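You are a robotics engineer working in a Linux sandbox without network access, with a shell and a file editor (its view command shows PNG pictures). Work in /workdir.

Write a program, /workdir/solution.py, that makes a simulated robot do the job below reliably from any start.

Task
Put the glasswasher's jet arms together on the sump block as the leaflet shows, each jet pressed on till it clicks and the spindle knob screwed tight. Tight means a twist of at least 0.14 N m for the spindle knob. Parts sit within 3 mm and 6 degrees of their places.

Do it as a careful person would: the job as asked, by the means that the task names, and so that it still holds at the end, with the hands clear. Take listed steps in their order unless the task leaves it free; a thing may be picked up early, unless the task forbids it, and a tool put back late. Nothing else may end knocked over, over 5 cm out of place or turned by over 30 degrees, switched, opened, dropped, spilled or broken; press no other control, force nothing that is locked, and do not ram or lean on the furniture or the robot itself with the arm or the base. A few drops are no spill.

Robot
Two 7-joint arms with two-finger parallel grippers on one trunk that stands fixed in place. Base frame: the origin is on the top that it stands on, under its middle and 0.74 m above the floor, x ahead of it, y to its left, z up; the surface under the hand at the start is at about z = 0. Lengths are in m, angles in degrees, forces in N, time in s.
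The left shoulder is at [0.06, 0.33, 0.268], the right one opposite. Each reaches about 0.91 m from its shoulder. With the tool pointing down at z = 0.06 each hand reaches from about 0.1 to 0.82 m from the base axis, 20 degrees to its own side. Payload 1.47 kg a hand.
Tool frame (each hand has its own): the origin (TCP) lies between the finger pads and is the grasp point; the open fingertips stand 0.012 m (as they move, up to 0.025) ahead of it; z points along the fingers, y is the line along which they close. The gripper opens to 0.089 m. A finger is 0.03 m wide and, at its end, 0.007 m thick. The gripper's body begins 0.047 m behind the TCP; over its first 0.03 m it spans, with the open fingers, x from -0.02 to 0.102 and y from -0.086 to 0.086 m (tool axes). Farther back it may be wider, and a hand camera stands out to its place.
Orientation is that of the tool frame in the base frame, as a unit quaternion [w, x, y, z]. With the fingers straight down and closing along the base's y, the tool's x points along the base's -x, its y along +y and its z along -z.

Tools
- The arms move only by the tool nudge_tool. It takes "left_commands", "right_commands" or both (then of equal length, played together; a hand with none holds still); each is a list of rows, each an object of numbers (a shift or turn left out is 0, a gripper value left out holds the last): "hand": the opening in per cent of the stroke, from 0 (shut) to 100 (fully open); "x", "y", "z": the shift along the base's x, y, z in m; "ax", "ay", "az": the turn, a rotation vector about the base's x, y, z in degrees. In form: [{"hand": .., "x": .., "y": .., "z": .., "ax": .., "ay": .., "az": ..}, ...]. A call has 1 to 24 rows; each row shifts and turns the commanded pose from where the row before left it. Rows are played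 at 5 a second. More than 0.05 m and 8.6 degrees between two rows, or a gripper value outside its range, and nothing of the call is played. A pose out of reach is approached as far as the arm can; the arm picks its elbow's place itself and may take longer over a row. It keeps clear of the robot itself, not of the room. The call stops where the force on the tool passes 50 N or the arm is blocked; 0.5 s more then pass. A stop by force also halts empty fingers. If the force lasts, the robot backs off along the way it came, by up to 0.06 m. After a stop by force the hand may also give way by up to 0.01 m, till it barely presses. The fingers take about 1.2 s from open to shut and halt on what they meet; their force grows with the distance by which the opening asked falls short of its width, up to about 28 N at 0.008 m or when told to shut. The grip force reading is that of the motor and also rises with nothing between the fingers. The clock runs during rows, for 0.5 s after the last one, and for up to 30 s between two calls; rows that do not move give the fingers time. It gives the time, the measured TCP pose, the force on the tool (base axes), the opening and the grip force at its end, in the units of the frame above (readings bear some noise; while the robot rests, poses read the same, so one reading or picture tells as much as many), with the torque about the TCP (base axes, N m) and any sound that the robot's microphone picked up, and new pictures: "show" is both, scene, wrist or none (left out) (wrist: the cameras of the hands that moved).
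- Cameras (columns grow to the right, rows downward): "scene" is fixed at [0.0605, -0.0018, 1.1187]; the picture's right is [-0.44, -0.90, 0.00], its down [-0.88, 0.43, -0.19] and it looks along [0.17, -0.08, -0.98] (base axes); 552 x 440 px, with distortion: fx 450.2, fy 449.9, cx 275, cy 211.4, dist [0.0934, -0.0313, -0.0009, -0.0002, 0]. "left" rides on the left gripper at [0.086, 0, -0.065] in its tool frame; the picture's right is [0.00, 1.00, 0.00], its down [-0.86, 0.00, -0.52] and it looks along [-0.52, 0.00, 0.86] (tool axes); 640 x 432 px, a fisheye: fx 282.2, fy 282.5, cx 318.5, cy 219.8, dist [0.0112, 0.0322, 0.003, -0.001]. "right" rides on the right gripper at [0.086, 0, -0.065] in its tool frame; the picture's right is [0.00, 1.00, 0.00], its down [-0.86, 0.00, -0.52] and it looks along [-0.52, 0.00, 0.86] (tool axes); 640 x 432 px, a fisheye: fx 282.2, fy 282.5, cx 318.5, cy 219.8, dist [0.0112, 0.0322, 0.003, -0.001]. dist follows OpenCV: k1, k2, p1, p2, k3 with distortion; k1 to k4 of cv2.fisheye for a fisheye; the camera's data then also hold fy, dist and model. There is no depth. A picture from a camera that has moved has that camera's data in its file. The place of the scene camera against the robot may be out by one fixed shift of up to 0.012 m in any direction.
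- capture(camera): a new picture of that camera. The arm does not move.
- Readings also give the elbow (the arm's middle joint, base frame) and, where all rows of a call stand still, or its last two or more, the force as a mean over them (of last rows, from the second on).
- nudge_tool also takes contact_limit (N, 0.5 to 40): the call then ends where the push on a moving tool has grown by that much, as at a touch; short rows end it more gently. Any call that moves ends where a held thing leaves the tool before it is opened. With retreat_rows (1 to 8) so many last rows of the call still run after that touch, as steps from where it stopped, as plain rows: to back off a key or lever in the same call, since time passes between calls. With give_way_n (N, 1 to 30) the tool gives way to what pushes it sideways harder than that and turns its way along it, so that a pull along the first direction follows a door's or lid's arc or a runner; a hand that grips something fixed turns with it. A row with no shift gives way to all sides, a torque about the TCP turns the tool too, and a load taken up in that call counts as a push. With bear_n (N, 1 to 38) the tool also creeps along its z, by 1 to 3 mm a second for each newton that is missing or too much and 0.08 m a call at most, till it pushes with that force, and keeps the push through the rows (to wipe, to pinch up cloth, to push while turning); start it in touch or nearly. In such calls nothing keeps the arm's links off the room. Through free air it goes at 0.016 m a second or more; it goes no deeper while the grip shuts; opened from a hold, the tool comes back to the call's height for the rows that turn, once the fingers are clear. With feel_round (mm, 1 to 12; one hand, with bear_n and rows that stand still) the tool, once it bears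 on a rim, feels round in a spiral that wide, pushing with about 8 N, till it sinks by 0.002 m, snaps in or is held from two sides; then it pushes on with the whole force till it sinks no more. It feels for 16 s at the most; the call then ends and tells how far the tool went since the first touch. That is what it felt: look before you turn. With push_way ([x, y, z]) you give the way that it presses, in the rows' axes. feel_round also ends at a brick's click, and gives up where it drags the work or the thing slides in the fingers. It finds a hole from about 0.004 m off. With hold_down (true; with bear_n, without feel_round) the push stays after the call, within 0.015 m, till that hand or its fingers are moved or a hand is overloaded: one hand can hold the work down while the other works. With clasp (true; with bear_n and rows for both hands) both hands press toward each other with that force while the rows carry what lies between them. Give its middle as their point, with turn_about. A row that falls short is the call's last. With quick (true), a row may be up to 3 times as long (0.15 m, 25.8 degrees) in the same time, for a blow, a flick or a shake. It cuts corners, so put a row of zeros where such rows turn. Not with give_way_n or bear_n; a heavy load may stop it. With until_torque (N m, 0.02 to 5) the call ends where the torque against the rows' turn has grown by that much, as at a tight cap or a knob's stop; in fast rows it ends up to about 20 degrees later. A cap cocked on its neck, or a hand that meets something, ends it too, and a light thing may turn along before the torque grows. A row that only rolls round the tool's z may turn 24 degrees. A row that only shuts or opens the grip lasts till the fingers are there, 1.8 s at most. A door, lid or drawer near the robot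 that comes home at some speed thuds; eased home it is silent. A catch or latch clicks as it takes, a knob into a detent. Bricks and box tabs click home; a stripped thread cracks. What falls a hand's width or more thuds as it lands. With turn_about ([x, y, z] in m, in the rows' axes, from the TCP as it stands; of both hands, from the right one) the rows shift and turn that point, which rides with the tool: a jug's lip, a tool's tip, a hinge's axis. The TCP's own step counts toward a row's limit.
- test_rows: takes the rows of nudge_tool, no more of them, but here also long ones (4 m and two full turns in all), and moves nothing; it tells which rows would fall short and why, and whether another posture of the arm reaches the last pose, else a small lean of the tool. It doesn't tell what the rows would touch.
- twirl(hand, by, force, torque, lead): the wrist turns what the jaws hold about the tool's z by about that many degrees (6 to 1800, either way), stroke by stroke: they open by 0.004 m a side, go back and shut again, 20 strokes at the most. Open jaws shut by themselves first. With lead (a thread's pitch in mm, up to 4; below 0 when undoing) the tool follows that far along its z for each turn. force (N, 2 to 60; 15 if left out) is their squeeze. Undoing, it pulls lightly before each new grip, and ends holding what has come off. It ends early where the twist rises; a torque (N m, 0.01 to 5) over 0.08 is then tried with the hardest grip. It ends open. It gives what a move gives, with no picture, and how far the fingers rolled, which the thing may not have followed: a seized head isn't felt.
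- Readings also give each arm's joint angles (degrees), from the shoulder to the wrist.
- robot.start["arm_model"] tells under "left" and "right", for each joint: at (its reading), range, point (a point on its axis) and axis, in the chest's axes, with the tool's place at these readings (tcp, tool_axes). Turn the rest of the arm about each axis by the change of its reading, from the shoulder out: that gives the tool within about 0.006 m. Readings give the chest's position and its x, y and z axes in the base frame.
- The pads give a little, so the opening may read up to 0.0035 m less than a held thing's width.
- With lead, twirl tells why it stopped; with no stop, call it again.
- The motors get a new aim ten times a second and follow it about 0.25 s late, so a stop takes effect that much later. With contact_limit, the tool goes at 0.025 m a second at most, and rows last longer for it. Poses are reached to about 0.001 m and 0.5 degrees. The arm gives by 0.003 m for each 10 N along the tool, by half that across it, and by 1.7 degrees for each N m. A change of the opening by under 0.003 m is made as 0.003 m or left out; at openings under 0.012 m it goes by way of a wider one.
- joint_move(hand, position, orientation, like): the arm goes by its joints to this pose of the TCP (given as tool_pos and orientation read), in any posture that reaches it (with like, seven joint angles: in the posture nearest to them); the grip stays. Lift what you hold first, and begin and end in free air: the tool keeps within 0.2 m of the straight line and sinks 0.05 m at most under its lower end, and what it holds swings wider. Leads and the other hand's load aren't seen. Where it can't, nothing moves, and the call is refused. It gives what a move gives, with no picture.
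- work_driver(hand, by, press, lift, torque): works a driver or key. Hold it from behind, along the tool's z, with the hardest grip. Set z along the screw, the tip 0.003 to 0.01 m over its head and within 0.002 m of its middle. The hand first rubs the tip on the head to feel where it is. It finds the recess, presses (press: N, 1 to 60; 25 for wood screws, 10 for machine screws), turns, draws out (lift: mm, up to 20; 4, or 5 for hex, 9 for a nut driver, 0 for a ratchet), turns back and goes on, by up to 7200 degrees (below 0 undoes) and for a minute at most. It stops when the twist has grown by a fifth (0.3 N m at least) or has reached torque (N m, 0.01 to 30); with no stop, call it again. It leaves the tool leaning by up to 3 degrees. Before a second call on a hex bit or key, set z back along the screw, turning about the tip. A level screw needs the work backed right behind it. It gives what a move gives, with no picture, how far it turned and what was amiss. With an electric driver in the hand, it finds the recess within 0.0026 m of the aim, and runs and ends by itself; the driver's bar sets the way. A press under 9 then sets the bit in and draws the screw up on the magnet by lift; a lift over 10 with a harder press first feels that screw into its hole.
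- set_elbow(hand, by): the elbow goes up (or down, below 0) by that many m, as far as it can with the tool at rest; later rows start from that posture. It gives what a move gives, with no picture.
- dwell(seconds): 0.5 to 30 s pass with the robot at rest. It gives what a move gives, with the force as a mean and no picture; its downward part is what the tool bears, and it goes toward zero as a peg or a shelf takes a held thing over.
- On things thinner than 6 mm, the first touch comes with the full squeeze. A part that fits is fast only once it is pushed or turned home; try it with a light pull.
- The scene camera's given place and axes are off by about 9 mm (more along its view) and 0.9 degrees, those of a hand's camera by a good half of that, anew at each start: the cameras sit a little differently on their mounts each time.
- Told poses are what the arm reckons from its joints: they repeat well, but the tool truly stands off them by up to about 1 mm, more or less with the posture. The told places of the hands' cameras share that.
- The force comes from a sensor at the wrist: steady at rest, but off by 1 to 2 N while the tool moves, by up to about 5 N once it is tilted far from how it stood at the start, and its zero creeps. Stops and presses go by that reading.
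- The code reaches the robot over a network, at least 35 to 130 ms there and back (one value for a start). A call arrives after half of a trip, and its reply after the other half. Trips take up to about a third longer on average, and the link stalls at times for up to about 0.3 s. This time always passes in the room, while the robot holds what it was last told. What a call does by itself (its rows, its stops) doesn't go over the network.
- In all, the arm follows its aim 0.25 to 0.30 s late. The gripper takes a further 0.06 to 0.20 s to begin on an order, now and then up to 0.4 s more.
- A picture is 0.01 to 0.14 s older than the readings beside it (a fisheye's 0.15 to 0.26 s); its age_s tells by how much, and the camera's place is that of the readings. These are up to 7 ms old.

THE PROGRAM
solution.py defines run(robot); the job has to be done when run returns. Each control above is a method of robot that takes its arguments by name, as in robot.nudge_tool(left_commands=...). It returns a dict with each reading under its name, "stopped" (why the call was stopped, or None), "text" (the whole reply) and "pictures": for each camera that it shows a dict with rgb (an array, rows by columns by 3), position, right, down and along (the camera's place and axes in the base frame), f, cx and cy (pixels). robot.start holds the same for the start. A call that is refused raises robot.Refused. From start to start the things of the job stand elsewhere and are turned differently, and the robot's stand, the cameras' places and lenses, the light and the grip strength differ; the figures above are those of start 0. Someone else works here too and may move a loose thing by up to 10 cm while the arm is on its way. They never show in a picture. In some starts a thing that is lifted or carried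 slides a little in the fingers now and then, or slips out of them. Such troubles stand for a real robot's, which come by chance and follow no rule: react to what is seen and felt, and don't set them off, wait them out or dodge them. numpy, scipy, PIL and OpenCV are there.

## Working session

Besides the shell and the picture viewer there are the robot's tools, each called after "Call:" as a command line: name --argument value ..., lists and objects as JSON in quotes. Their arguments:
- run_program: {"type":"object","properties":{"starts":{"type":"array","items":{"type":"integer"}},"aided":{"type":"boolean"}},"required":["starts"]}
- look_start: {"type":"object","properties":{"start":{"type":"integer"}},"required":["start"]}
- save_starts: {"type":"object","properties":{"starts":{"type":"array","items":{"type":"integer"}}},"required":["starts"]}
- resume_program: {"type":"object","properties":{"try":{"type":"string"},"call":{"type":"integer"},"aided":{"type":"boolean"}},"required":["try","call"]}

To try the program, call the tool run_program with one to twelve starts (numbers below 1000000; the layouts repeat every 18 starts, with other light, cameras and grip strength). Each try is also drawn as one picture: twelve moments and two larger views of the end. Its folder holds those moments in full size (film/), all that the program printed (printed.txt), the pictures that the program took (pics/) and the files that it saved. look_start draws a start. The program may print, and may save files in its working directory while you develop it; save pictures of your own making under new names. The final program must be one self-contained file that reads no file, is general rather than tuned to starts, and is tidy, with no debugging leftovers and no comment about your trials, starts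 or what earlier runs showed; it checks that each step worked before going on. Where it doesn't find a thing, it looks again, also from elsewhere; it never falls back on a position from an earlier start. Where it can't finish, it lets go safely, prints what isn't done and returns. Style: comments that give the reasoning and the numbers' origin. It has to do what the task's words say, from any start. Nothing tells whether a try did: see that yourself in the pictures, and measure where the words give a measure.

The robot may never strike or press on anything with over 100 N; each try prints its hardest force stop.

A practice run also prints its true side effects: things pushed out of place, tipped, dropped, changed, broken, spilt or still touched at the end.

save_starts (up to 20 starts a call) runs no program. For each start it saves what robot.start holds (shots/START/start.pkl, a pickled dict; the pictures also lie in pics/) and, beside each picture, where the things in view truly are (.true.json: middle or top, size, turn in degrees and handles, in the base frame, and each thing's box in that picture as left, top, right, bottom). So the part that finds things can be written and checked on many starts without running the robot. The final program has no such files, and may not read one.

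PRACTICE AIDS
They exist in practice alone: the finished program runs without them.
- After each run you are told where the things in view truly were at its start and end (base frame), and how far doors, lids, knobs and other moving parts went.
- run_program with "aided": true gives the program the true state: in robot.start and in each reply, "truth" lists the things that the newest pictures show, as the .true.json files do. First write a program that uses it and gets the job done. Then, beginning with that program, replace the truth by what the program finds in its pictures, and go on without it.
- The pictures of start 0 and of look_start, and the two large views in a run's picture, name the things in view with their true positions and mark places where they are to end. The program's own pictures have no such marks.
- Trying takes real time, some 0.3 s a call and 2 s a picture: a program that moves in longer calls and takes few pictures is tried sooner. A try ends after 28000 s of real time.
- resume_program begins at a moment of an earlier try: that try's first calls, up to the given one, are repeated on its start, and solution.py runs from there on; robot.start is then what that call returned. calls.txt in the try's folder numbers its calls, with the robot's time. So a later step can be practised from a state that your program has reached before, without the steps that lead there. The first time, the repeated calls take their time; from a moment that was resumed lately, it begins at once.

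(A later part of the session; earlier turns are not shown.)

```bash
cd /workdir && ls && wc -l src/*.py && cat dev/build.sh && cat dev/wrap.py dev/wrap2.py
```

```text
__pycache__
dev
pics
runs
shots
solution.py
src
src_bak2
src_bak3
src_bak4
start0
view
   65 src/a_geometry.py
  141 src/b_kit.py
   46 src/c_gripper.py
  219 src/d_view.py
  144 src/e_shapes.py
  203 src/f_find.py
  191 src/g_hand.py
  196 src/h_room.py
  241 src/i_scene.py
  462 src/j_job.py
 1908 total
#!/bin/bash
# build.sh [extra dev files]: concatenates the sources (and dev files) into solution.py
cd /workdir; cat src/*.py "$@" > solution.py; python -m py_compile solution.py && wc -l solution.py


# ---- development wrapper: logs calls, keeps pictures with their poses
import sys as _sys, pickle as _pickle, time as _time, traceback as _tb
class _Proxy:
    def __init__(s, robot):
        s._r = robot; s.start = robot.start; s.Refused = robot.Refused; s.n = 0; s.last = robot.start; s.shots = 0; s.truth = None
    def __getattr__(s, name):
        f = getattr(s._r, name)
        def call(**kw):
            s.n += 1
            h = kw.get('hand') or kw.get('camera') or ('left' if 'left_commands' in kw else 'right')
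            short = {k: v for k, v in kw.items() if not k.endswith('commands') and k not in ('hand', 'orientation', 'camera', 'like')}
            if 'position' in short: short['position'] = np.round(short['position'], 3).tolist()
            rows = kw.get(h + '_commands')
            if rows is not None:
                tot = {k: round(sum(r.get(k, 0) for r in rows) * (1000 if len(k) == 1 else 1), 1) for k in ('x', 'y', 'z', 'ax', 'ay', 'az')}
                short['rows'] = '%d %s' % (len(rows), ' '.join('%s%+g' % kv for kv in tot.items() if kv[1])) + ''.join(' hand=%.0f' % r['hand'] for r in rows if 'hand' in r)
            try: r = f(**kw)
            except s.Refused as e:
                print('  #%d %s %s %s REFUSED %s' % (s.n, name, h, short, e)); raise
            if name == 'capture':
                d = {k: v for k, v in s.last.items() if k not in ('pictures', 'arm_model')}; d['pictures'] = r['pictures']; d['truth'] = s.truth = r.get('truth')
                _pickle.dump(d, open('snap_%03d_%s.pkl' % (s.n, h), 'wb')); print('  #%d capture %s' % (s.n, h))
            elif name == 'test_rows':
                if 'fall short' in r['text']: print('  #%d test_rows %s %s: %s' % (s.n, h, short, r['text'][:300]))
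            else:
                s.last = r
                extra = {k: v for k, v in r.items() if not k.startswith(('left_', 'right_', 'chest', 'left joints', 'right joints', 'stopped', 'head')) and k not in ('text', 'pictures', 'time_s', 'stopped', 'truth', 'taken')}
                print('  #%d %s %s %s -> %s F%s T%s w%.1f g%.0f t%.0f %s %s' % (s.n, name.split('_')[0], h[0], short, np.round(np.array(r[h + '_tool_pos']) * 1000, 1).tolist(), r[h + '_contact_force'], np.round(r[h + '_torque'], 2).tolist(), r[h + '_width'] * 1000, r[h + '_grasp_force'], r['time_s'], (r['stopped'] or '').split('; the commanded')[0].replace('the force on the tool changed by as much as was asked', 'TOUCH').replace('stopped in row', 'row').replace(' (left hand)', '').replace(' (right hand)', ''), extra or ''))
                if VERBOSE and (name in ('twirl',) or 'feel_round' in kw or 'bear_n' in kw): print('     TEXT', [l for l in r['text'].split('\n') if not l.startswith(('head', 'left_', 'right_', 'chest', 'time_s', 'left joints', 'right joints'))])
            _sys.stdout.flush()
            return r
        return call
VERBOSE = False
_inner = run
def run(robot):
    np.set_printoptions(suppress=True, linewidth=200)
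    out = _sys.stdout; _sys.stdout = open('log.txt', 'w'); t0 = _time.process_time()
    try: _inner(_Proxy(robot))
    except SystemError: pass
    except Exception:
        _tb.print_exc(file=_sys.stdout); print('CRASH', _tb.format_exc()[-250:], file=out)
    print('cpu %.0f' % (_time.process_time() - t0)); _sys.stdout.flush(); _sys.stdout = out


def _enc(t):
    if isinstance(t, Thing): return ('THING', getattr(t.kind, 'name', t.kind), t.pos, t.rot)
    if isinstance(t, (Round, JetArm)): return ('KIND', t.name)
    if isinstance(t, (list, tuple)): return type(t)(_enc(x) for x in t)
    if isinstance(t, dict): return {k: _enc(v) for k, v in t.items()}
    return t
def _dec(t):
    K = {k.name: k for k in ROUND_KINDS + (WASH_ARM, RINSE_ARM)}
    if isinstance(t, tuple) and len(t) == 4 and isinstance(t[0], str) and t[0] == 'THING': return Thing(K.get(t[1], t[1]), t[2], t[3])
    if isinstance(t, tuple) and len(t) == 3 and isinstance(t[0], str): return Thing(K.get(t[0], t[0]), t[1], t[2])
    if isinstance(t, tuple) and len(t) == 2 and isinstance(t[0], str) and t[0] == 'KIND': return K[t[1]]
    if isinstance(t, (list, tuple)): return type(t)(_dec(x) for x in t)
    if isinstance(t, dict): return {k: _dec(v) for k, v in t.items()}
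    return t
def save_state(job, tag):
    d = dict(job.__dict__); d.pop('robot', None); d['hands'] = [(h.mount, h.load) for h in job.hands]
    _pickle.dump(_enc(d), open('state_%s.pkl' % tag, 'wb')); print('STATE', tag, 'after call', job.hands[0].robot.n)
def load_state(job, blob):
    d = _dec(_pickle.loads(blob))
    for h, (m, l) in zip(job.hands, d.pop('hands')):
        h.mount, h.load = m, l; print('mount', h.side, np.round(m * ([1e3] * 3 + [57.3] * 3), 2))
    job.__dict__.update(d)


# ---- development hooks: log every fit, keep the state after each step
_fit_thing = fit_thing
def fit_thing(views, thing, spread, search=(), axes=np.eye(3), edges=edges_of):
    new, worth = _fit_thing(views, thing, spread, search, axes, edges)
    who = _sys._getframe(1).f_code.co_name
    if who not in ('<listcomp>', 'find_block', 'find_jet_arm'):
        extra = ''
        if who == 'check_load':
            fr, w2 = _fit_thing(views, thing, (0.003, 0.0004, 0.003, 0, 4, spread[5]), (), axes, edges)
            v = views[0]; l = fr.seen_from(v.tool_pos, v.tool_rot)
            extra = 'free %s tilt %.1f w%.2f' % ((l.pos * 1e3).round(1), Rotation.from_matrix(thing.rot.T @ fr.rot).as_rotvec(degrees=True)[1], w2)
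        print('FIT %s %s d%s r%s at %s yaw %.1f worth %.2f %s' % (who, getattr(thing.kind, 'name', thing.kind), (((new.pos - thing.pos) @ axes) * 1e3).round(1), Rotation.from_matrix(thing.rot.T @ new.rot).as_rotvec(degrees=True).round(1), (new.pos * 1e3).round(1), new.yaw, worth, extra))
    return new, worth
_calibrate = calibrate
def calibrate(views):
    m = _calibrate(views); print('CAL', np.round(m * ([1e3] * 3 + [57.3] * 3), 2)); return m
def _save(job, tag):
    sc = job.scene; ix = lambda s: STEPS.index(s)
    d = {k: v for k, v in sc.__dict__.items() if k not in ('hands', 'done', 'turned', 'fixed', 'parked', 'barred')}
    d['fixed'] = sc.fixed.astype(np.float32); d['done'] = [ix(s) for s in sc.done]; d['turned'] = {ix(s): v for s, v in sc.turned.items()}; d['hands'] = [(h.mount, h.load) for h in job.hands]
    _pickle.dump(_enc(d), open('state_%s.pkl' % tag, 'wb')); print('STATE', tag, 'after call', job.hands[0].robot.n, 'time', job.hands[0].robot.last['time_s'])
    for h in job.hands:
        if tag == 'sv': print('mount', h.side, np.round(h.mount * ([1e3] * 3 + [57.3] * 3), 3))
def _load(job, blob):
    d = _dec(_pickle.loads(blob)); sc = job.scene
    for h, (m, l) in zip(job.hands, d.pop('hands')):
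        h.mount, h.load = m, l; print('mount', h.side, np.round(m * ([1e3] * 3 + [57.3] * 3), 3))
    sc.done = [STEPS[i] for i in d.pop('done')]; sc.turned = {STEPS[i]: v for i, v in d.pop('turned').items()}; d['fixed'] = d['fixed'].astype(float)
    sc.__dict__.update(d); sc.parked = {h: parking(h, sc.fixed) for h in job.hands}
def _hook(name, after=None, before=None):
    f = getattr(Job, name)
    def g(self, *a, **k):
        if before: before(self, *a)
        r = f(self, *a, **k)
        if after: after(self, *a)
        return r
    g.__name__ = name; setattr(Job, name, g)
def _surveyed(job):
    sc = job.scene
    print('SURVEY', '; '.join('%s %s%s' % (getattr(t.kind, 'name', t.kind), (t.pos[:2] * 1e3).round().astype(int), '' if isinstance(t.kind, Round) and t.rot[2, 2] > .9 else ' %.0f' % t.yaw) for t in [sc.block, sc.leaflet] + sc.loose), 'MISSING', [k.name for k in sc.missing()])
    if not hasattr(job, '_sv'): job._sv = 1; _save(job, 'sv')
    if globals().get('STOP_AT') == 'sv': raise SystemError('stop')
def _stepped(job, step):
    _save(job, str(STEPS.index(step)))
    if globals().get('STOP_AT') == STEPS.index(step): raise SystemError('stop')
_hook('survey', _surveyed)
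_hook('fit', _stepped, lambda job, step: print('STEP', STEPS.index(step), step.kind.name, step.x))
_hook('square', None, lambda job, step: print('STEP square', step.kind.name))
_hook('shift', None, lambda job, part, *a: print('SHIFT', part.kind.name, part.pos.round(3)))
_init = Job.__init__
def _init2(self, robot):
    if 'BLOB' in globals(): robot.start.setdefault('arm_model', ARM_MODEL)
    _init(self, robot)
    if 'BLOB' in globals(): _load(self, BLOB); self._sv = 1
Job.__init__ = _init2
VERBOSE = True
```

```bash
cd /workdir && cat src/a_geometry.py src/b_kit.py src/c_gripper.py
```

```text
import copy
import math
from dataclasses import dataclass
from itertools import chain, product

import cv2
import numpy as np
from scipy.optimize import least_squares
from scipy.spatial.transform import Rotation


# ---------------------------------------------------------------------------------- geometry

UP = np.array([0.0, 0.0, 1.0])


def vec(*parts):
    return np.hstack(parts).astype(float)


def unit(v):
    return v / np.maximum(np.linalg.norm(v, axis=-1, keepdims=True), 1e-12)


def turn(axis, degrees):
    return Rotation.from_euler(axis, degrees, degrees=True).as_matrix()


def wrap(degrees, period=360.0):
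    return (degrees + period / 2) % period - period / 2


def heading(degrees):
    return vec(math.cos(math.radians(degrees)), math.sin(math.radians(degrees)), 0)


def bearing(v):
    return math.degrees(math.atan2(v[1], v[0]))


def apart(a, b):
    """Distance between two places as seen from above."""
    return math.hypot(a[0] - b[0], a[1] - b[1])


def pointing_down(yaw, lean=0.0):
    """Tool axes with the fingers down and the hand camera looking toward `yaw`.

    A lean swings the fingertips toward `yaw`, about the line along which they close.
    """
    return turn("z", yaw) @ turn("y", -lean) @ np.diag([-1.0, 1.0, -1.0])


def yaw_of(rot):
    return bearing(rot[:, 1]) - 90.0


def lean_of(rot):
    return math.degrees(math.atan2(-rot[2, 0], -rot[2, 2]))


class Trouble(Exception):
    """A step went wrong in a way that its caller has to deal with."""


# ----------------------------------------------------------------------------------- the kit
# Sizes were measured in calibrated hand-camera pictures. A part's place is the middle of its foot.

@dataclass(frozen=True)
class Round:
    """A turned part."""
    name: str
    count: int
    colour: str
    profile: tuple      # (radius, height) in mm, from the foot up
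    bore: float         # radius of the hole in its top
    grip: float         # height of the fingertips over its foot when it is held
    tilts: tuple = (90,)    # how else it can come to rest after a fall

    @property
    def radius(self):
        return max(radius for radius, _ in self.profile) / 1000

    @property
    def height(self):
        return self.profile[-1][1] / 1000


@dataclass(frozen=True)
class JetArm:
    """A tapered bar with a round hub, nipples on top and a coloured cap on each end."""
    name: str
    count: int
    colour: str
    radius: float       # of the hub
    height: float
    reach: float        # from the hub's middle to the cap
    half_widths: tuple  # at the hub and at the cap
    nipples: tuple      # their distances from the hub's middle, on either side
    nipple_radius: float
    play: float         # the degrees by which it can rock on the spindle
    grip: float
    bore: float = 0.0065

    def width_at(self, x):
        return 2 * np.interp(x, (self.radius, self.reach), self.half_widths)


PIPE = Round("overflow pipe", 1, "black", ((11.9, 0.7), (11.9, 51.7)), 0.0088, 0.033)
FILTER = Round("filter", 1, "yellow", ((22.4, 0.7), (22.4, 38), (24.8, 38), (24.8, 49.5)), 0.0195, 0.032,
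               (86, 180))
RING = Round("slip ring", 2, "white", ((17, 0.3), (17, 8.6)), 0.0065, 0.001)
SPACER = Round("spacer", 1, "green", ((12.9, 0.3), (12.9, 21.5)), 0.0064, 0.004)
KNOB = Round("spindle knob", 1, "black", ((14.6, 0.4), (14.6, 15)), 0.0042, 0.002)
BLUE_JET = Round("blue jet", 6, "blue", ((8.85, 0.4), (8.85, 11.6), (4, 17.1)), 0.0014, 0.002,
                 (90, 133, 180))
RED_JET = Round("red jet", 2, "red", ((7.75, 0.3), (7.75, 10.5), (4, 17.1)), 0.0014, 0.002,
                (90, 122, 180))
WASH_ARM = JetArm("wash arm", 1, "blue", 0.0219, 0.0198, 0.134, (0.0175, 0.0131),
                  (0.048, 0.084, 0.120), 0.0039, 3.8, 0.003)
RINSE_ARM = JetArm("rinse arm", 1, "red", 0.0159, 0.0138, 0.113, (0.0116, 0.0081),
                   (0.100,), 0.0029, 7.3, 0.002)
ROUND_KINDS = (FILTER, BLUE_JET, RED_JET, SPACER, RING, PIPE, KNOB)

NIPPLE_HEIGHT = 0.0061
CAP_LENGTH = 0.007

# The sump block: its origin is on the bench under the spindle, its x points to the filter's well.
BLOCK_HALF = (0.105, 0.055)
BLOCK_TOP = 0.031
WELL_FLOOR = 0.008
WELLS = {PIPE: (-0.068, 0.0127), FILTER: (0.068, 0.0235)}     # place along x, radius
BOSS_TOP = 0.066
SHOULDER_TOP = 0.140    # where the 12 mm spindle ends and its 8 mm thread begins
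SPINDLE_TOP = 0.156
SPINDLE = Round("spindle", 1, "grey", ((6, 0), (6, 156)), 0, 0)
SPINDLE_PROFILE = ((21.4, 31), (19.1, 66), (6, 66), (6, 140), (3.6, 140), (3.6, 156))

# The leaflet leans back from its front foot.
LEAFLET_WIDTH, LEAFLET_DEPTH, LEAFLET_HEIGHT = 0.42, 0.193, 0.265


@dataclass(eq=False)
class Thing:
    """Something at a known place, with its axes in the base frame."""
    kind: object
    pos: np.ndarray
    rot: np.ndarray

    @property
    def yaw(self):
        """The way its x points; for a part that has fallen over, the way its top points."""
        return yaw_of(self.rot)

    @property
    def tilt(self):
        return math.degrees(math.acos(np.clip(self.rot[2, 2], -1, 1)))

    @property
    def middle(self):
        return self.carry(self.kind.height / 2 * UP)

    @property
    def fallen(self):
        return self.tilt > 45

    def carry(self, points):
        """From its own frame into the base frame."""
        return self.pos + points @ self.rot.T

    def local(self, points):
        return (points - self.pos) @ self.rot

    def seen_from(self, pos, rot):
        """The same thing in the frame that has this place and these axes."""
        return Thing(self.kind, (self.pos - pos) @ rot, rot.T @ self.rot)

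    def bounds(self):
        """The corners of the box round it, in its own frame."""
        kind = self.kind
        if isinstance(kind, Round):
            corner = vec(kind.radius, kind.radius, kind.height)
        elif isinstance(kind, JetArm):
            corner = vec(kind.reach + CAP_LENGTH, kind.half_widths[0], kind.height)
        else:
            corner = vec(BLOCK_HALF, BLOCK_TOP)
        return corner * (-1, -1, 0), corner


def standing(kind, pos, yaw=0.0):
    return Thing(kind, np.array(pos, float), turn("z", yaw))


def resting(kind, pos, yaw, tilt):
    """A part at rest on the bench with its foot over `pos`, so far tilted toward `yaw`."""
    sine, cosine = math.sin(math.radians(tilt)), math.cos(math.radians(tilt))
    foot = max(radius * sine - z * cosine for radius, z in kind.profile) / 1000 if tilt else 0
    return Thing(kind, vec(pos[:2], foot), turn("z", yaw) @ turn("y", tilt))


def settled(part):
    """How a part comes to rest when it is let go just over the bench."""
    tilts = (0, *part.kind.tilts) if isinstance(part.kind, Round) else (0,)
    return resting(part.kind, part.pos, part.yaw, min(tilts, key=lambda tilt: abs(tilt - part.tilt)))


# ----------------------------------------------------------------------------------- gripper

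STROKE = 0.089


def tip_lead(width):
    """How far the fingertips stand ahead of the TCP.

    Each finger swings on a 55 mm link, which gives the data sheet's 12 mm open and 25 mm at most.
    """
    return math.sqrt(0.055 ** 2 - (width / 2 - 0.009) ** 2) - 0.0297


def gripper_boxes(width):
    """The hand as boxes in the tool frame, each reaching from its front face z back to the wrist.

    Rows are x from, x to, y from, y to, z; sizes as one hand's camera shows the other hand.
    """
    half, tip = width / 2, tip_lead(width)
    finger = [(-0.0165, 0.0165, half, half + 0.007, tip),
              (-0.0165, 0.0165, half, half + 0.014, tip - 0.011),
              (-0.016, 0.016, half, half + 0.028, tip - 0.036),
              (-0.012, 0.012, half, half + 0.042, tip - 0.050),
              (-0.012, 0.012, half, min(half + 0.054, 0.089), tip - 0.060)]
    mirrored = [(x0, x1, -y1, -y0, z) for x0, x1, y0, y1, z in finger]
    body = [(-0.028, 0.028, -0.056, 0.056, -0.046),
            (-0.039, 0.039, -0.056, 0.056, -0.085),
            (0.0, 0.108, -0.017, 0.017, -0.060),       # the camera on its stalk
            (-0.059, 0.0, -0.022, 0.022, -0.078),      # the small box opposite the camera
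            (-0.048, 0.048, -0.048, 0.048, -0.15)]     # the wrist
    return np.array(finger + mirrored + body)


def finger_outline(width):
    """Straight stretches of the fingers' outline against the bench, in the tool frame."""
    stretches = [((-10.0, 0.04, -1.69), (11.0, 0.04, -1.69), 12),       # pad's front edge
                 ((-14.17, 0.04, -5.0), (-14.17, 0.04, -26.0), 12),     # pad's far edge
                 ((16.34, 6.86, -3.0), (16.34, 6.86, -13.0), 8),        # finger's near edge
                 ((16.21, 3.8, -2.85), (16.21, 5.8, -2.85), 3)]         # fingertip
    if width < 0.06:
        stretches.append(((8.31, 13.81, -15.0), (8.31, 13.81, -28.0), 8))  # rib on its back
    tip = vec(0, width / 2, tip_lead(width))
    return join(*(line((tip + np.array(a) / 1000) * side, (tip + np.array(b) / 1000) * side, count)
                  for a, b, count in stretches for side in (vec(1, 1, 1), vec(1, -1, 1))))
```

```bash
cd /workdir && cat src/d_view.py src/e_shapes.py
```

```text
# ---------------------------------------------------------------------------------- pictures

# The hand camera's nominal place and axes (right, down, along) in the tool frame.
CAMERA_PLACE = np.array([0.086, 0.0, -0.065])
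CAMERA_AXES = Rotation.from_euler("zy", [90, -31.12], degrees=True).as_matrix()


class View:
    """A hand camera's picture with the pose of the tool that took it."""

    def __init__(self, picture, tool_pos, tool_rot, width, mount):
        self.lens = {key: picture[key] for key in ("f", "fy", "cx", "cy", "dist")}
        self.rgb = cv2.GaussianBlur(picture["rgb"].astype(np.float32), (0, 0), 0.6)
        self.tool_pos, self.tool_rot, self.width = tool_pos, tool_rot, width
        self.screens = []       # things that hide what is behind them
        self.colours = self.unhidden = None
        self.set_mount(mount)

    def set_mount(self, mount):
        """`mount` is the camera's shift (m) and turn (rad) off its nominal place, in its axes."""
        self.pos = self.from_tool(CAMERA_PLACE + CAMERA_AXES @ mount[:3])
        self.rot = self.tool_rot @ CAMERA_AXES @ Rotation.from_rotvec(mount[3:6]).as_matrix()

    def from_tool(self, points):
        return self.tool_pos + points @ self.tool_rot.T

    def past(self, screens):
        """The same picture, for looking at what is not behind these things."""
        view = copy.copy(self)
        view.screens, view.unhidden = screens, None
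        return view

    def project(self, points):
        """Pixels of base-frame points, by OpenCV's fisheye model."""
        x, y, z = np.moveaxis((points - self.pos) @ self.rot, -1, 0)
        radius = np.maximum(np.hypot(x, y), 1e-9)
        angle = np.minimum(np.arctan2(radius, z), 1.6)
        scale = angle * np.polyval([*self.lens["dist"][::-1], 1.0], angle * angle) / radius
        return np.stack([self.lens["cx"] + self.lens["f"] * x * scale,
                         self.lens["cy"] + self.lens["fy"] * y * scale], -1)

    def ray(self, pixels):
        """The directions in the base frame in which pixels look."""
        offset = (pixels - (self.lens["cx"], self.lens["cy"])) / (self.lens["f"], self.lens["fy"])
        bent = angle = np.linalg.norm(offset, axis=-1, keepdims=True)
        for _ in range(8):
            angle = bent / np.polyval([*self.lens["dist"][::-1], 1.0], angle * angle)
        return np.concatenate([unit(offset) * np.sin(angle), np.cos(angle)], -1) @ self.rot.T

    def in_frame(self, pixels):
        """Within the picture and its image circle, whose rim is black from about 325 px on."""
        rows, columns = self.rgb.shape[:2]
        u, v = pixels[..., 0], pixels[..., 1]
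        return ((u > 3) & (u < columns - 4) & (v > 3) & (v < rows - 4)
                & (np.hypot(u - self.lens["cx"], v - self.lens["cy"]) < 315))

    def hidden(self, points, margin=0.001):
        """Which points lie behind the hand's own fingers or body, or behind a screen."""
        tool = Thing("hand", self.tool_pos, self.tool_rot)
        boxes = [(tool, vec(x0, y0, -0.15), vec(x1, y1, z))
                 for x0, x1, y0, y1, z in gripper_boxes(self.width)[:11]]
        behind = np.zeros(points.shape[:-1], bool)
        for frame, low, high in boxes + [(thing, *thing.bounds()) for thing in self.screens]:
            eye = frame.local(self.pos)
            way = frame.local(points) - eye
            way = np.where(np.abs(way) < 1e-9, 1e-9, way)
            first, second = (low - margin - eye) / way, (high + margin - eye) / way
            enter, leave = np.minimum(first, second).max(-1), np.maximum(first, second).min(-1)
            behind |= (enter < leave) & (enter < 1) & (leave > 0)
        return behind

    def sees(self, points):
        return self.in_frame(self.project(points)) & ~self.hidden(points)

    def open_pixels(self):
        """1 where the picture shows the room, 0 where it shows the hand, a screen or nothing."""
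        if self.unhidden is None:
            rows, columns = self.rgb.shape[:2]
            pixels = np.dstack(np.meshgrid(np.arange(1.5, columns, 4), np.arange(1.5, rows, 4)))
            free = self.in_frame(pixels) & ~self.hidden(self.pos + self.ray(pixels), 0.002)
            self.unhidden = cv2.resize(free.astype(np.float32), (columns, rows))
        return self.unhidden

    def sample(self, pixels, image=None, how=cv2.INTER_LINEAR):
        image = self.rgb if image is None else image
        rows = pixels.reshape(-1, pixels.shape[-2], 2).astype(np.float32)
        values = cv2.remap(image, rows, None, how, borderMode=cv2.BORDER_REPLICATE)
        return values.reshape(pixels.shape[:-1] + image.shape[2:])


# Edges of a model are arrays of shape (n, 2, 3): a point on an edge and a second one 0.1 mm
# further along it, so that moving or projecting the array takes the edge's direction along.

def join(*edges):
    return np.concatenate(edges)


def line(start, end, count):
    points = np.linspace(start, end, count)
    return np.stack([points, points + 1e-4 * unit(np.subtract(end, start))], 1)


def arc(radius, z, start=0.0, span=360.0, count=36):
    angles = np.radians(start + span * (np.arange(count) + 0.5) / count)
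    angles = np.stack([angles, angles + 1e-4 / radius], 1)
    return np.stack([radius * np.cos(angles), radius * np.sin(angles), np.full_like(angles, z)], -1)


def across(view, edges):
    """Where edges lie in the picture, and the direction across them."""
    pixels = view.project(edges)
    along = unit(pixels[..., 1, :] - pixels[..., 0, :])
    return pixels[..., 0, :], np.stack([along[..., 1], -along[..., 0]], -1)


def edge_contrast(view, edges):
    """Relative change of colour over 2 px across each edge; edges may have leading axes."""
    pixels, normals = across(view, edges)
    a, b = view.sample(pixels + normals), view.sample(pixels - normals)
    return np.linalg.norm(a - b, axis=-1) / (np.linalg.norm(a + b, axis=-1) / 2 + 20)


def nearest_edges(view, edges, reach):
    """Looks up to `reach` px across each model edge for the picture's edge, to a fraction of a px.

    Gives the pixels, the normals and which of them showed an edge at all.
    """
    pixels, normals = across(view, edges)
    steps = np.arange(-reach - 0.75, reach + 0.8, 0.25)
    colours = view.sample(pixels[:, None] + steps[:, None] * normals[:, None], how=cv2.INTER_CUBIC)
    slope = np.linalg.norm(colours[:, 4:] - colours[:, :-4], axis=-1)
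    left, middle, right = slope[:, :-2], slope[:, 1:-1], slope[:, 2:]
    steps = steps[3:-3]
    peaks = middle * ((middle >= left) & (middle > right)) / (1 + (steps / reach) ** 2)
    pick = np.arange(len(edges)), peaks.argmax(1)
    bend = np.minimum(left[pick] - 2 * middle[pick] + right[pick], -1e-6)
    offset = steps[pick[1]] + 0.25 * np.clip((left[pick] - right[pick]) / (2 * bend), -1, 1)
    # Grain alone makes slopes of up to about 3 grey levels a pixel.
    return pixels + offset[:, None] * normals, normals, peaks[pick] > 3.5


def best_guess(views, model, guesses):
    """Of the guessed parameters, those whose edges show the most contrast."""
    scores = np.zeros(len(guesses))
    for view in views:
        edges = np.array([model(view, guess) for guess in guesses])
        pixels = view.project(edges[..., 0, :])
        # The cap and the root keep a few glaring edges from outvoting many faint ones.
        contrast = np.sqrt(np.minimum(edge_contrast(view, edges), 0.25))
        shown = view.sample(pixels, view.open_pixels()) > 0.9
        if shown.any():
            scores += np.where(shown, contrast, contrast[shown].mean()).sum(1)
    return np.array(guesses[scores.argmax()], float)


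def fit_edges(views, model, start, spread, reaches=(3.0, 1.5, 1.0), occluded=True):
    """Adjusts the parameters of `model(view, parameters)` till its edges lie on the pictures'.

    `spread` tells how far each parameter may be expected to lie from `start`. Gives the
    parameters, how many edges were found within 0.7 px, and how many were in sight.
    """
    start, spread = np.array(start, float), np.array(spread, float)
    values = start.copy()
    for reach in reaches:
        matches, shown_count = [], 0
        for view in views:
            edges = model(view, values)
            shown = view.sees(edges[:, 0]) if occluded else np.ones(len(edges), bool)
            pixels, normals, found = nearest_edges(view, edges, reach)
            keep = shown & found
            matches.append((view, keep, pixels[keep], normals[keep]))
            shown_count += shown.sum()
        if sum(keep.sum() for _, keep, _, _ in matches) < 2 * len(values) + 4:
            return values, 0, shown_count

        def misses(trial):
            points = [model(view, trial)[keep, 0] for view, keep, _, _ in matches]
            return np.concatenate([((view.project(at) - pixels) * normals).sum(1) for at, (
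                view, _, pixels, normals) in zip(points, matches)])

        def cost(steps):
            # A good edge is found to about 0.2 px, which sets the weight of the expectation.
            return np.r_[misses(start + steps * spread), 0.2 * steps / np.hypot(1, steps / 3) ** 0.5]

        steps = least_squares(cost, (values - start) / spread, loss="cauchy", f_scale=0.25 * reach,
                              max_nfev=12).x
        values = start + steps * spread
    return values, (np.abs(misses(values)) < 0.7).sum(), shown_count


def calibrate(views):
    """Finds how a hand camera really sits on its mount, from the fingers in its pictures.

    The fingers are the one thing whose place in the tool frame is known exactly, and they stand
    just where the camera has to be right. Pictures at several openings fix all six freedoms.
    """
    # The mount may be out by 2 cm, so first try shifts on a grid of 1.5 x 1.5 x 3 mm.
    shifts = np.mgrid[-0.018:0.0181:0.0015, -0.018:0.0181:0.0015, -0.024:0.0241:0.003]
    shifts = shifts.reshape(3, -1).T
    scores = np.zeros(len(shifts))
    for view in views:
        view.set_mount(np.zeros(6))
        edges = view.from_tool(finger_outline(view.width)[::2])
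        pixels, normals = across(view, edges[None] - (shifts @ view.rot.T)[:, None, None])
        grey = cv2.GaussianBlur(np.log(view.rgb.mean(2) + 10), (0, 0), 1.5)
        a, b = view.sample(pixels + 3 * normals, grey), view.sample(pixels - 3 * normals, grey)
        # Fingers are black: an edge counts the more, the darker its dark side is.
        dark = np.minimum(a, b) < np.percentile(grey[grey > math.log(14)], 25)
        scores += (np.minimum(np.abs(a - b), 0.6) * dark).sum(1)

    def model(view, mount):
        view.set_mount(mount)
        return view.from_tool(finger_outline(view.width))

    # The camera's axes are good to about 0.4 degrees (0.007 rad).
    return fit_edges(views, model, vec(shifts[scores.argmax()], 0, 0, 0),
                     [0.003] * 3 + [0.007] * 3, reaches=(5.0, 3.0, 1.5, 1.0), occluded=False)[0]


# ------------------------------------------------------------------------ what things look like

def turned_edges(profile, bore, eye):
    """The edges of a turned part that show from `eye`, both in the part's own frame."""
    radii, heights = np.array(profile, float).T / 1000
    edges = [arc(radius, z) for radius, z in zip(radii, heights)]
    if bore > 0.003:
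        edges += [arc(bore, heights[-1], count=20), arc(bore, heights[0], count=20)]
    for r0, z0, r1, z1 in zip(radii, heights, radii[1:], heights[1:]):
        if z1 > z0:
            # The line of sight grazes a cone's flank this far round from the eye's side.
            cosine = (r0 + (r1 - r0) * (eye[2] - z0) / (z1 - z0)) / max(apart(eye, (0, 0)), 1e-6)
            for side in (-1, 1) if abs(cosine) < 1 else ():
                way = heading(bearing(eye) + side * math.degrees(math.acos(cosine)))
                flank = line(r0 * way + z0 * UP, r1 * way + z1 * UP, 3 + int((z1 - z0) / 0.003))
                edges.append(flank[1:-1])
    edges = join(*edges)
    # An edge is hidden if the way from it to the eye runs through the part.
    way = edges[:, :1] + np.linspace(0.001, 0.06, 40)[:, None] * unit(eye - edges[:, :1])
    radius, z = np.hypot(way[..., 0], way[..., 1]), way[..., 2]
    solid = ((z > heights[0]) & (z < heights[-1]) & (radius > bore)
             & (radius < np.interp(z, heights, radii) - 1e-4))
    return edges[~solid.any(1)]


def arm_edges(kind):
    """The outline of a jet arm's top face, with its bore and the tops of its nipples."""
    z, (inner, outer) = kind.height, kind.half_widths
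    root = math.sqrt(kind.radius ** 2 - inner ** 2)
    bulge = math.degrees(math.acos(inner / kind.radius)) - 8
    edges = [arc(kind.bore, z, count=24)]
    for a in (-1, 1):
        edges.append(arc(kind.radius, z, 90 * a - bulge, 2 * bulge, 8))
        edges.append(line(vec(a * kind.reach, -0.6 * outer, z), vec(a * kind.reach, 0.6 * outer, z), 5))
        edges += [line(vec(a * root, b * inner, z), vec(a * kind.reach, b * outer, z), 24)[1:-1]
                  for b in (-1, 1)]
        edges += [arc(kind.nipple_radius, z + NIPPLE_HEIGHT, count=10) + vec(a * x, 0, 0)
                  for x in kind.nipples]
    return join(*edges)


def nipple_edges(arm, x, view):
    """One nipple and the stretch of the arm's outline next to it."""
    kind, at = arm.kind, vec(x, 0, 0)
    profile = [(1000 * kind.nipple_radius, 1000 * z) for z in (kind.height, kind.height + NIPPLE_HEIGHT)]
    outline = arm_edges(kind)
    outline = outline[(np.abs(outline[:, 0, 0] - x) < 0.025) & (outline[:, 0, 2] < kind.height + 0.001)]
    return join(outline, turned_edges(profile, 0, arm.local(view.pos) - at) + at)


def block_edges():
    corners = [vec(a * BLOCK_HALF[0], b * BLOCK_HALF[1], BLOCK_TOP)
               for a, b in ((1, 1), (-1, 1), (-1, -1), (1, -1))]
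    sides = [line(a, b, 26)[1:-1] for a, b in zip(corners, corners[1:] + corners[:1])]
    return join(*sides, *(arc(radius, BLOCK_TOP) + vec(x, 0, 0) for x, radius in WELLS.values()))


def spindle_edges(block, view):
    """The spindle's thread and the shoulder under it."""
    edges = turned_edges(((6, 124),) + SPINDLE_PROFILE[3:], 0, block.local(view.pos))
    return edges[edges[:, 0, 2] > 0.125]


def edges_of(thing, view):
    eye = thing.local(view.pos)
    if isinstance(thing.kind, Round):
        return turned_edges(thing.kind.profile, thing.kind.bore, eye)
    if isinstance(thing.kind, JetArm):
        return arm_edges(thing.kind)
    return join(block_edges(), turned_edges(SPINDLE_PROFILE, 0, eye))


def fit_thing(views, thing, spread, search=(), axes=np.eye(3), edges=edges_of):
    """Moves a thing's model till it fits the pictures; gives the thing so moved and the fit's worth,
    which is the share of its edges in sight that were found.

    `spread` holds the expected error of its shift along `axes` (m) and of its turn about them
    (degrees), 0 where it is fixed. `search` lists (index, range, step) to be tried as well.
    """
    spread = np.array(spread, float)
    free = spread > 0
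    own = {view: edges(thing, view) for view in views}

    def moved(values):
        change = np.zeros(6)
        change[free] = values
        spin = Rotation.from_rotvec(axes @ change[3:], degrees=True).as_matrix()
        return Thing(thing.kind, thing.pos + axes @ change[:3], spin @ thing.rot)

    def model(view, values):
        return moved(values).carry(own[view])

    values, found, shown = fit_edges(views, model, np.zeros(free.sum()), spread[free])
    if search:
        grids = np.meshgrid(*(np.arange(-span, span + step / 2, step) for _, span, step in search))
        guesses = np.zeros((grids[0].size, 6))
        for (index, _, _), grid in zip(search, grids):
            guesses[:, index] = grid.ravel()
        rival = fit_edges(views, model, best_guess(views, model, guesses[:, free]), spread[free])
        # Among many guesses one may fit by chance, so it has to be clearly better.
        if rival[1] > found + 0.1 * shown:
            values, found, shown = rival[0], rival[1], max(shown, rival[2])
    return moved(values), found / max(shown, 10)


def ramp(value, low, high):
    return np.clip((value - low) / (high - low), 0, 1)


def colour_maps(view):
    """For each colour, how much each pixel is of it (0 to 1).

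    Colours are taken as log ratios to the bench's green in the same picture, which cancels
    exposure and colour cast. Against the bench, grey things come out 0.3 less green than red.
    """
    if view.colours is None:
        logs = np.log(view.rgb + 6)
        ahead = view.pos + view.rot[:, 2] * view.pos[2]
        spots = np.mgrid[-0.25:0.25:0.01, -0.25:0.25:0.01, 0:1].reshape(3, -1).T + ahead * (1, 1, 0)
        samples = view.sample(view.project(spots[view.sees(spots)]), logs)
        greenness = samples[:, 1] - samples[:, 0]
        bench = np.median(samples[greenness > np.percentile(greenness, 85) - 0.12], 0)
        red, green, blue = np.moveaxis(logs - bench, -1, 0)
        over_red, over_blue = green - red, green - blue
        grey = ramp(-over_red, 0.10, 0.20) * ramp(-over_red, -0.75, -0.55) * ramp(
            -np.abs(over_blue), -0.40, -0.25)
        mat = ramp(-np.abs(over_red), -0.20, -0.12) * ramp(-np.abs(over_blue), -0.22, -0.14)
        lit = (mat * ramp(green, -1.0, -0.75)).astype(np.float32)
        # Black plastic is glossy and mirrors the green, so it is told by being darker than the
        # bench right around it.
        shade = green - cv2.blur(lit * green, (61, 61)) / (cv2.blur(lit, (61, 61)) + 0.02)
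        dull = ramp(-np.abs(over_red + 0.1), -0.45, -0.30) * ramp(-np.abs(over_blue), -0.35, -0.22)
        view.colours = {
            "bench": lit,
            "grey": grey,
            "blue": ramp(-over_blue, 0.22, 0.42),
            "red": ramp(-over_red, 0.70, 1.00) * ramp(-over_blue, -0.75, -0.50),
            "yellow": ramp(over_blue, 0.45, 0.75) * ramp(-over_red, 0.20, 0.35),
            "green": ramp(over_blue, 0.18, 0.32) * ramp(over_red, 0.10, 0.25),
            "white": grey * ramp(green, 0.10, 0.30),
            "black": np.maximum(dull * ramp(-shade, 0.40, 0.60), grey * ramp(-shade, 0.15, 0.30))}
    return view.colours
```

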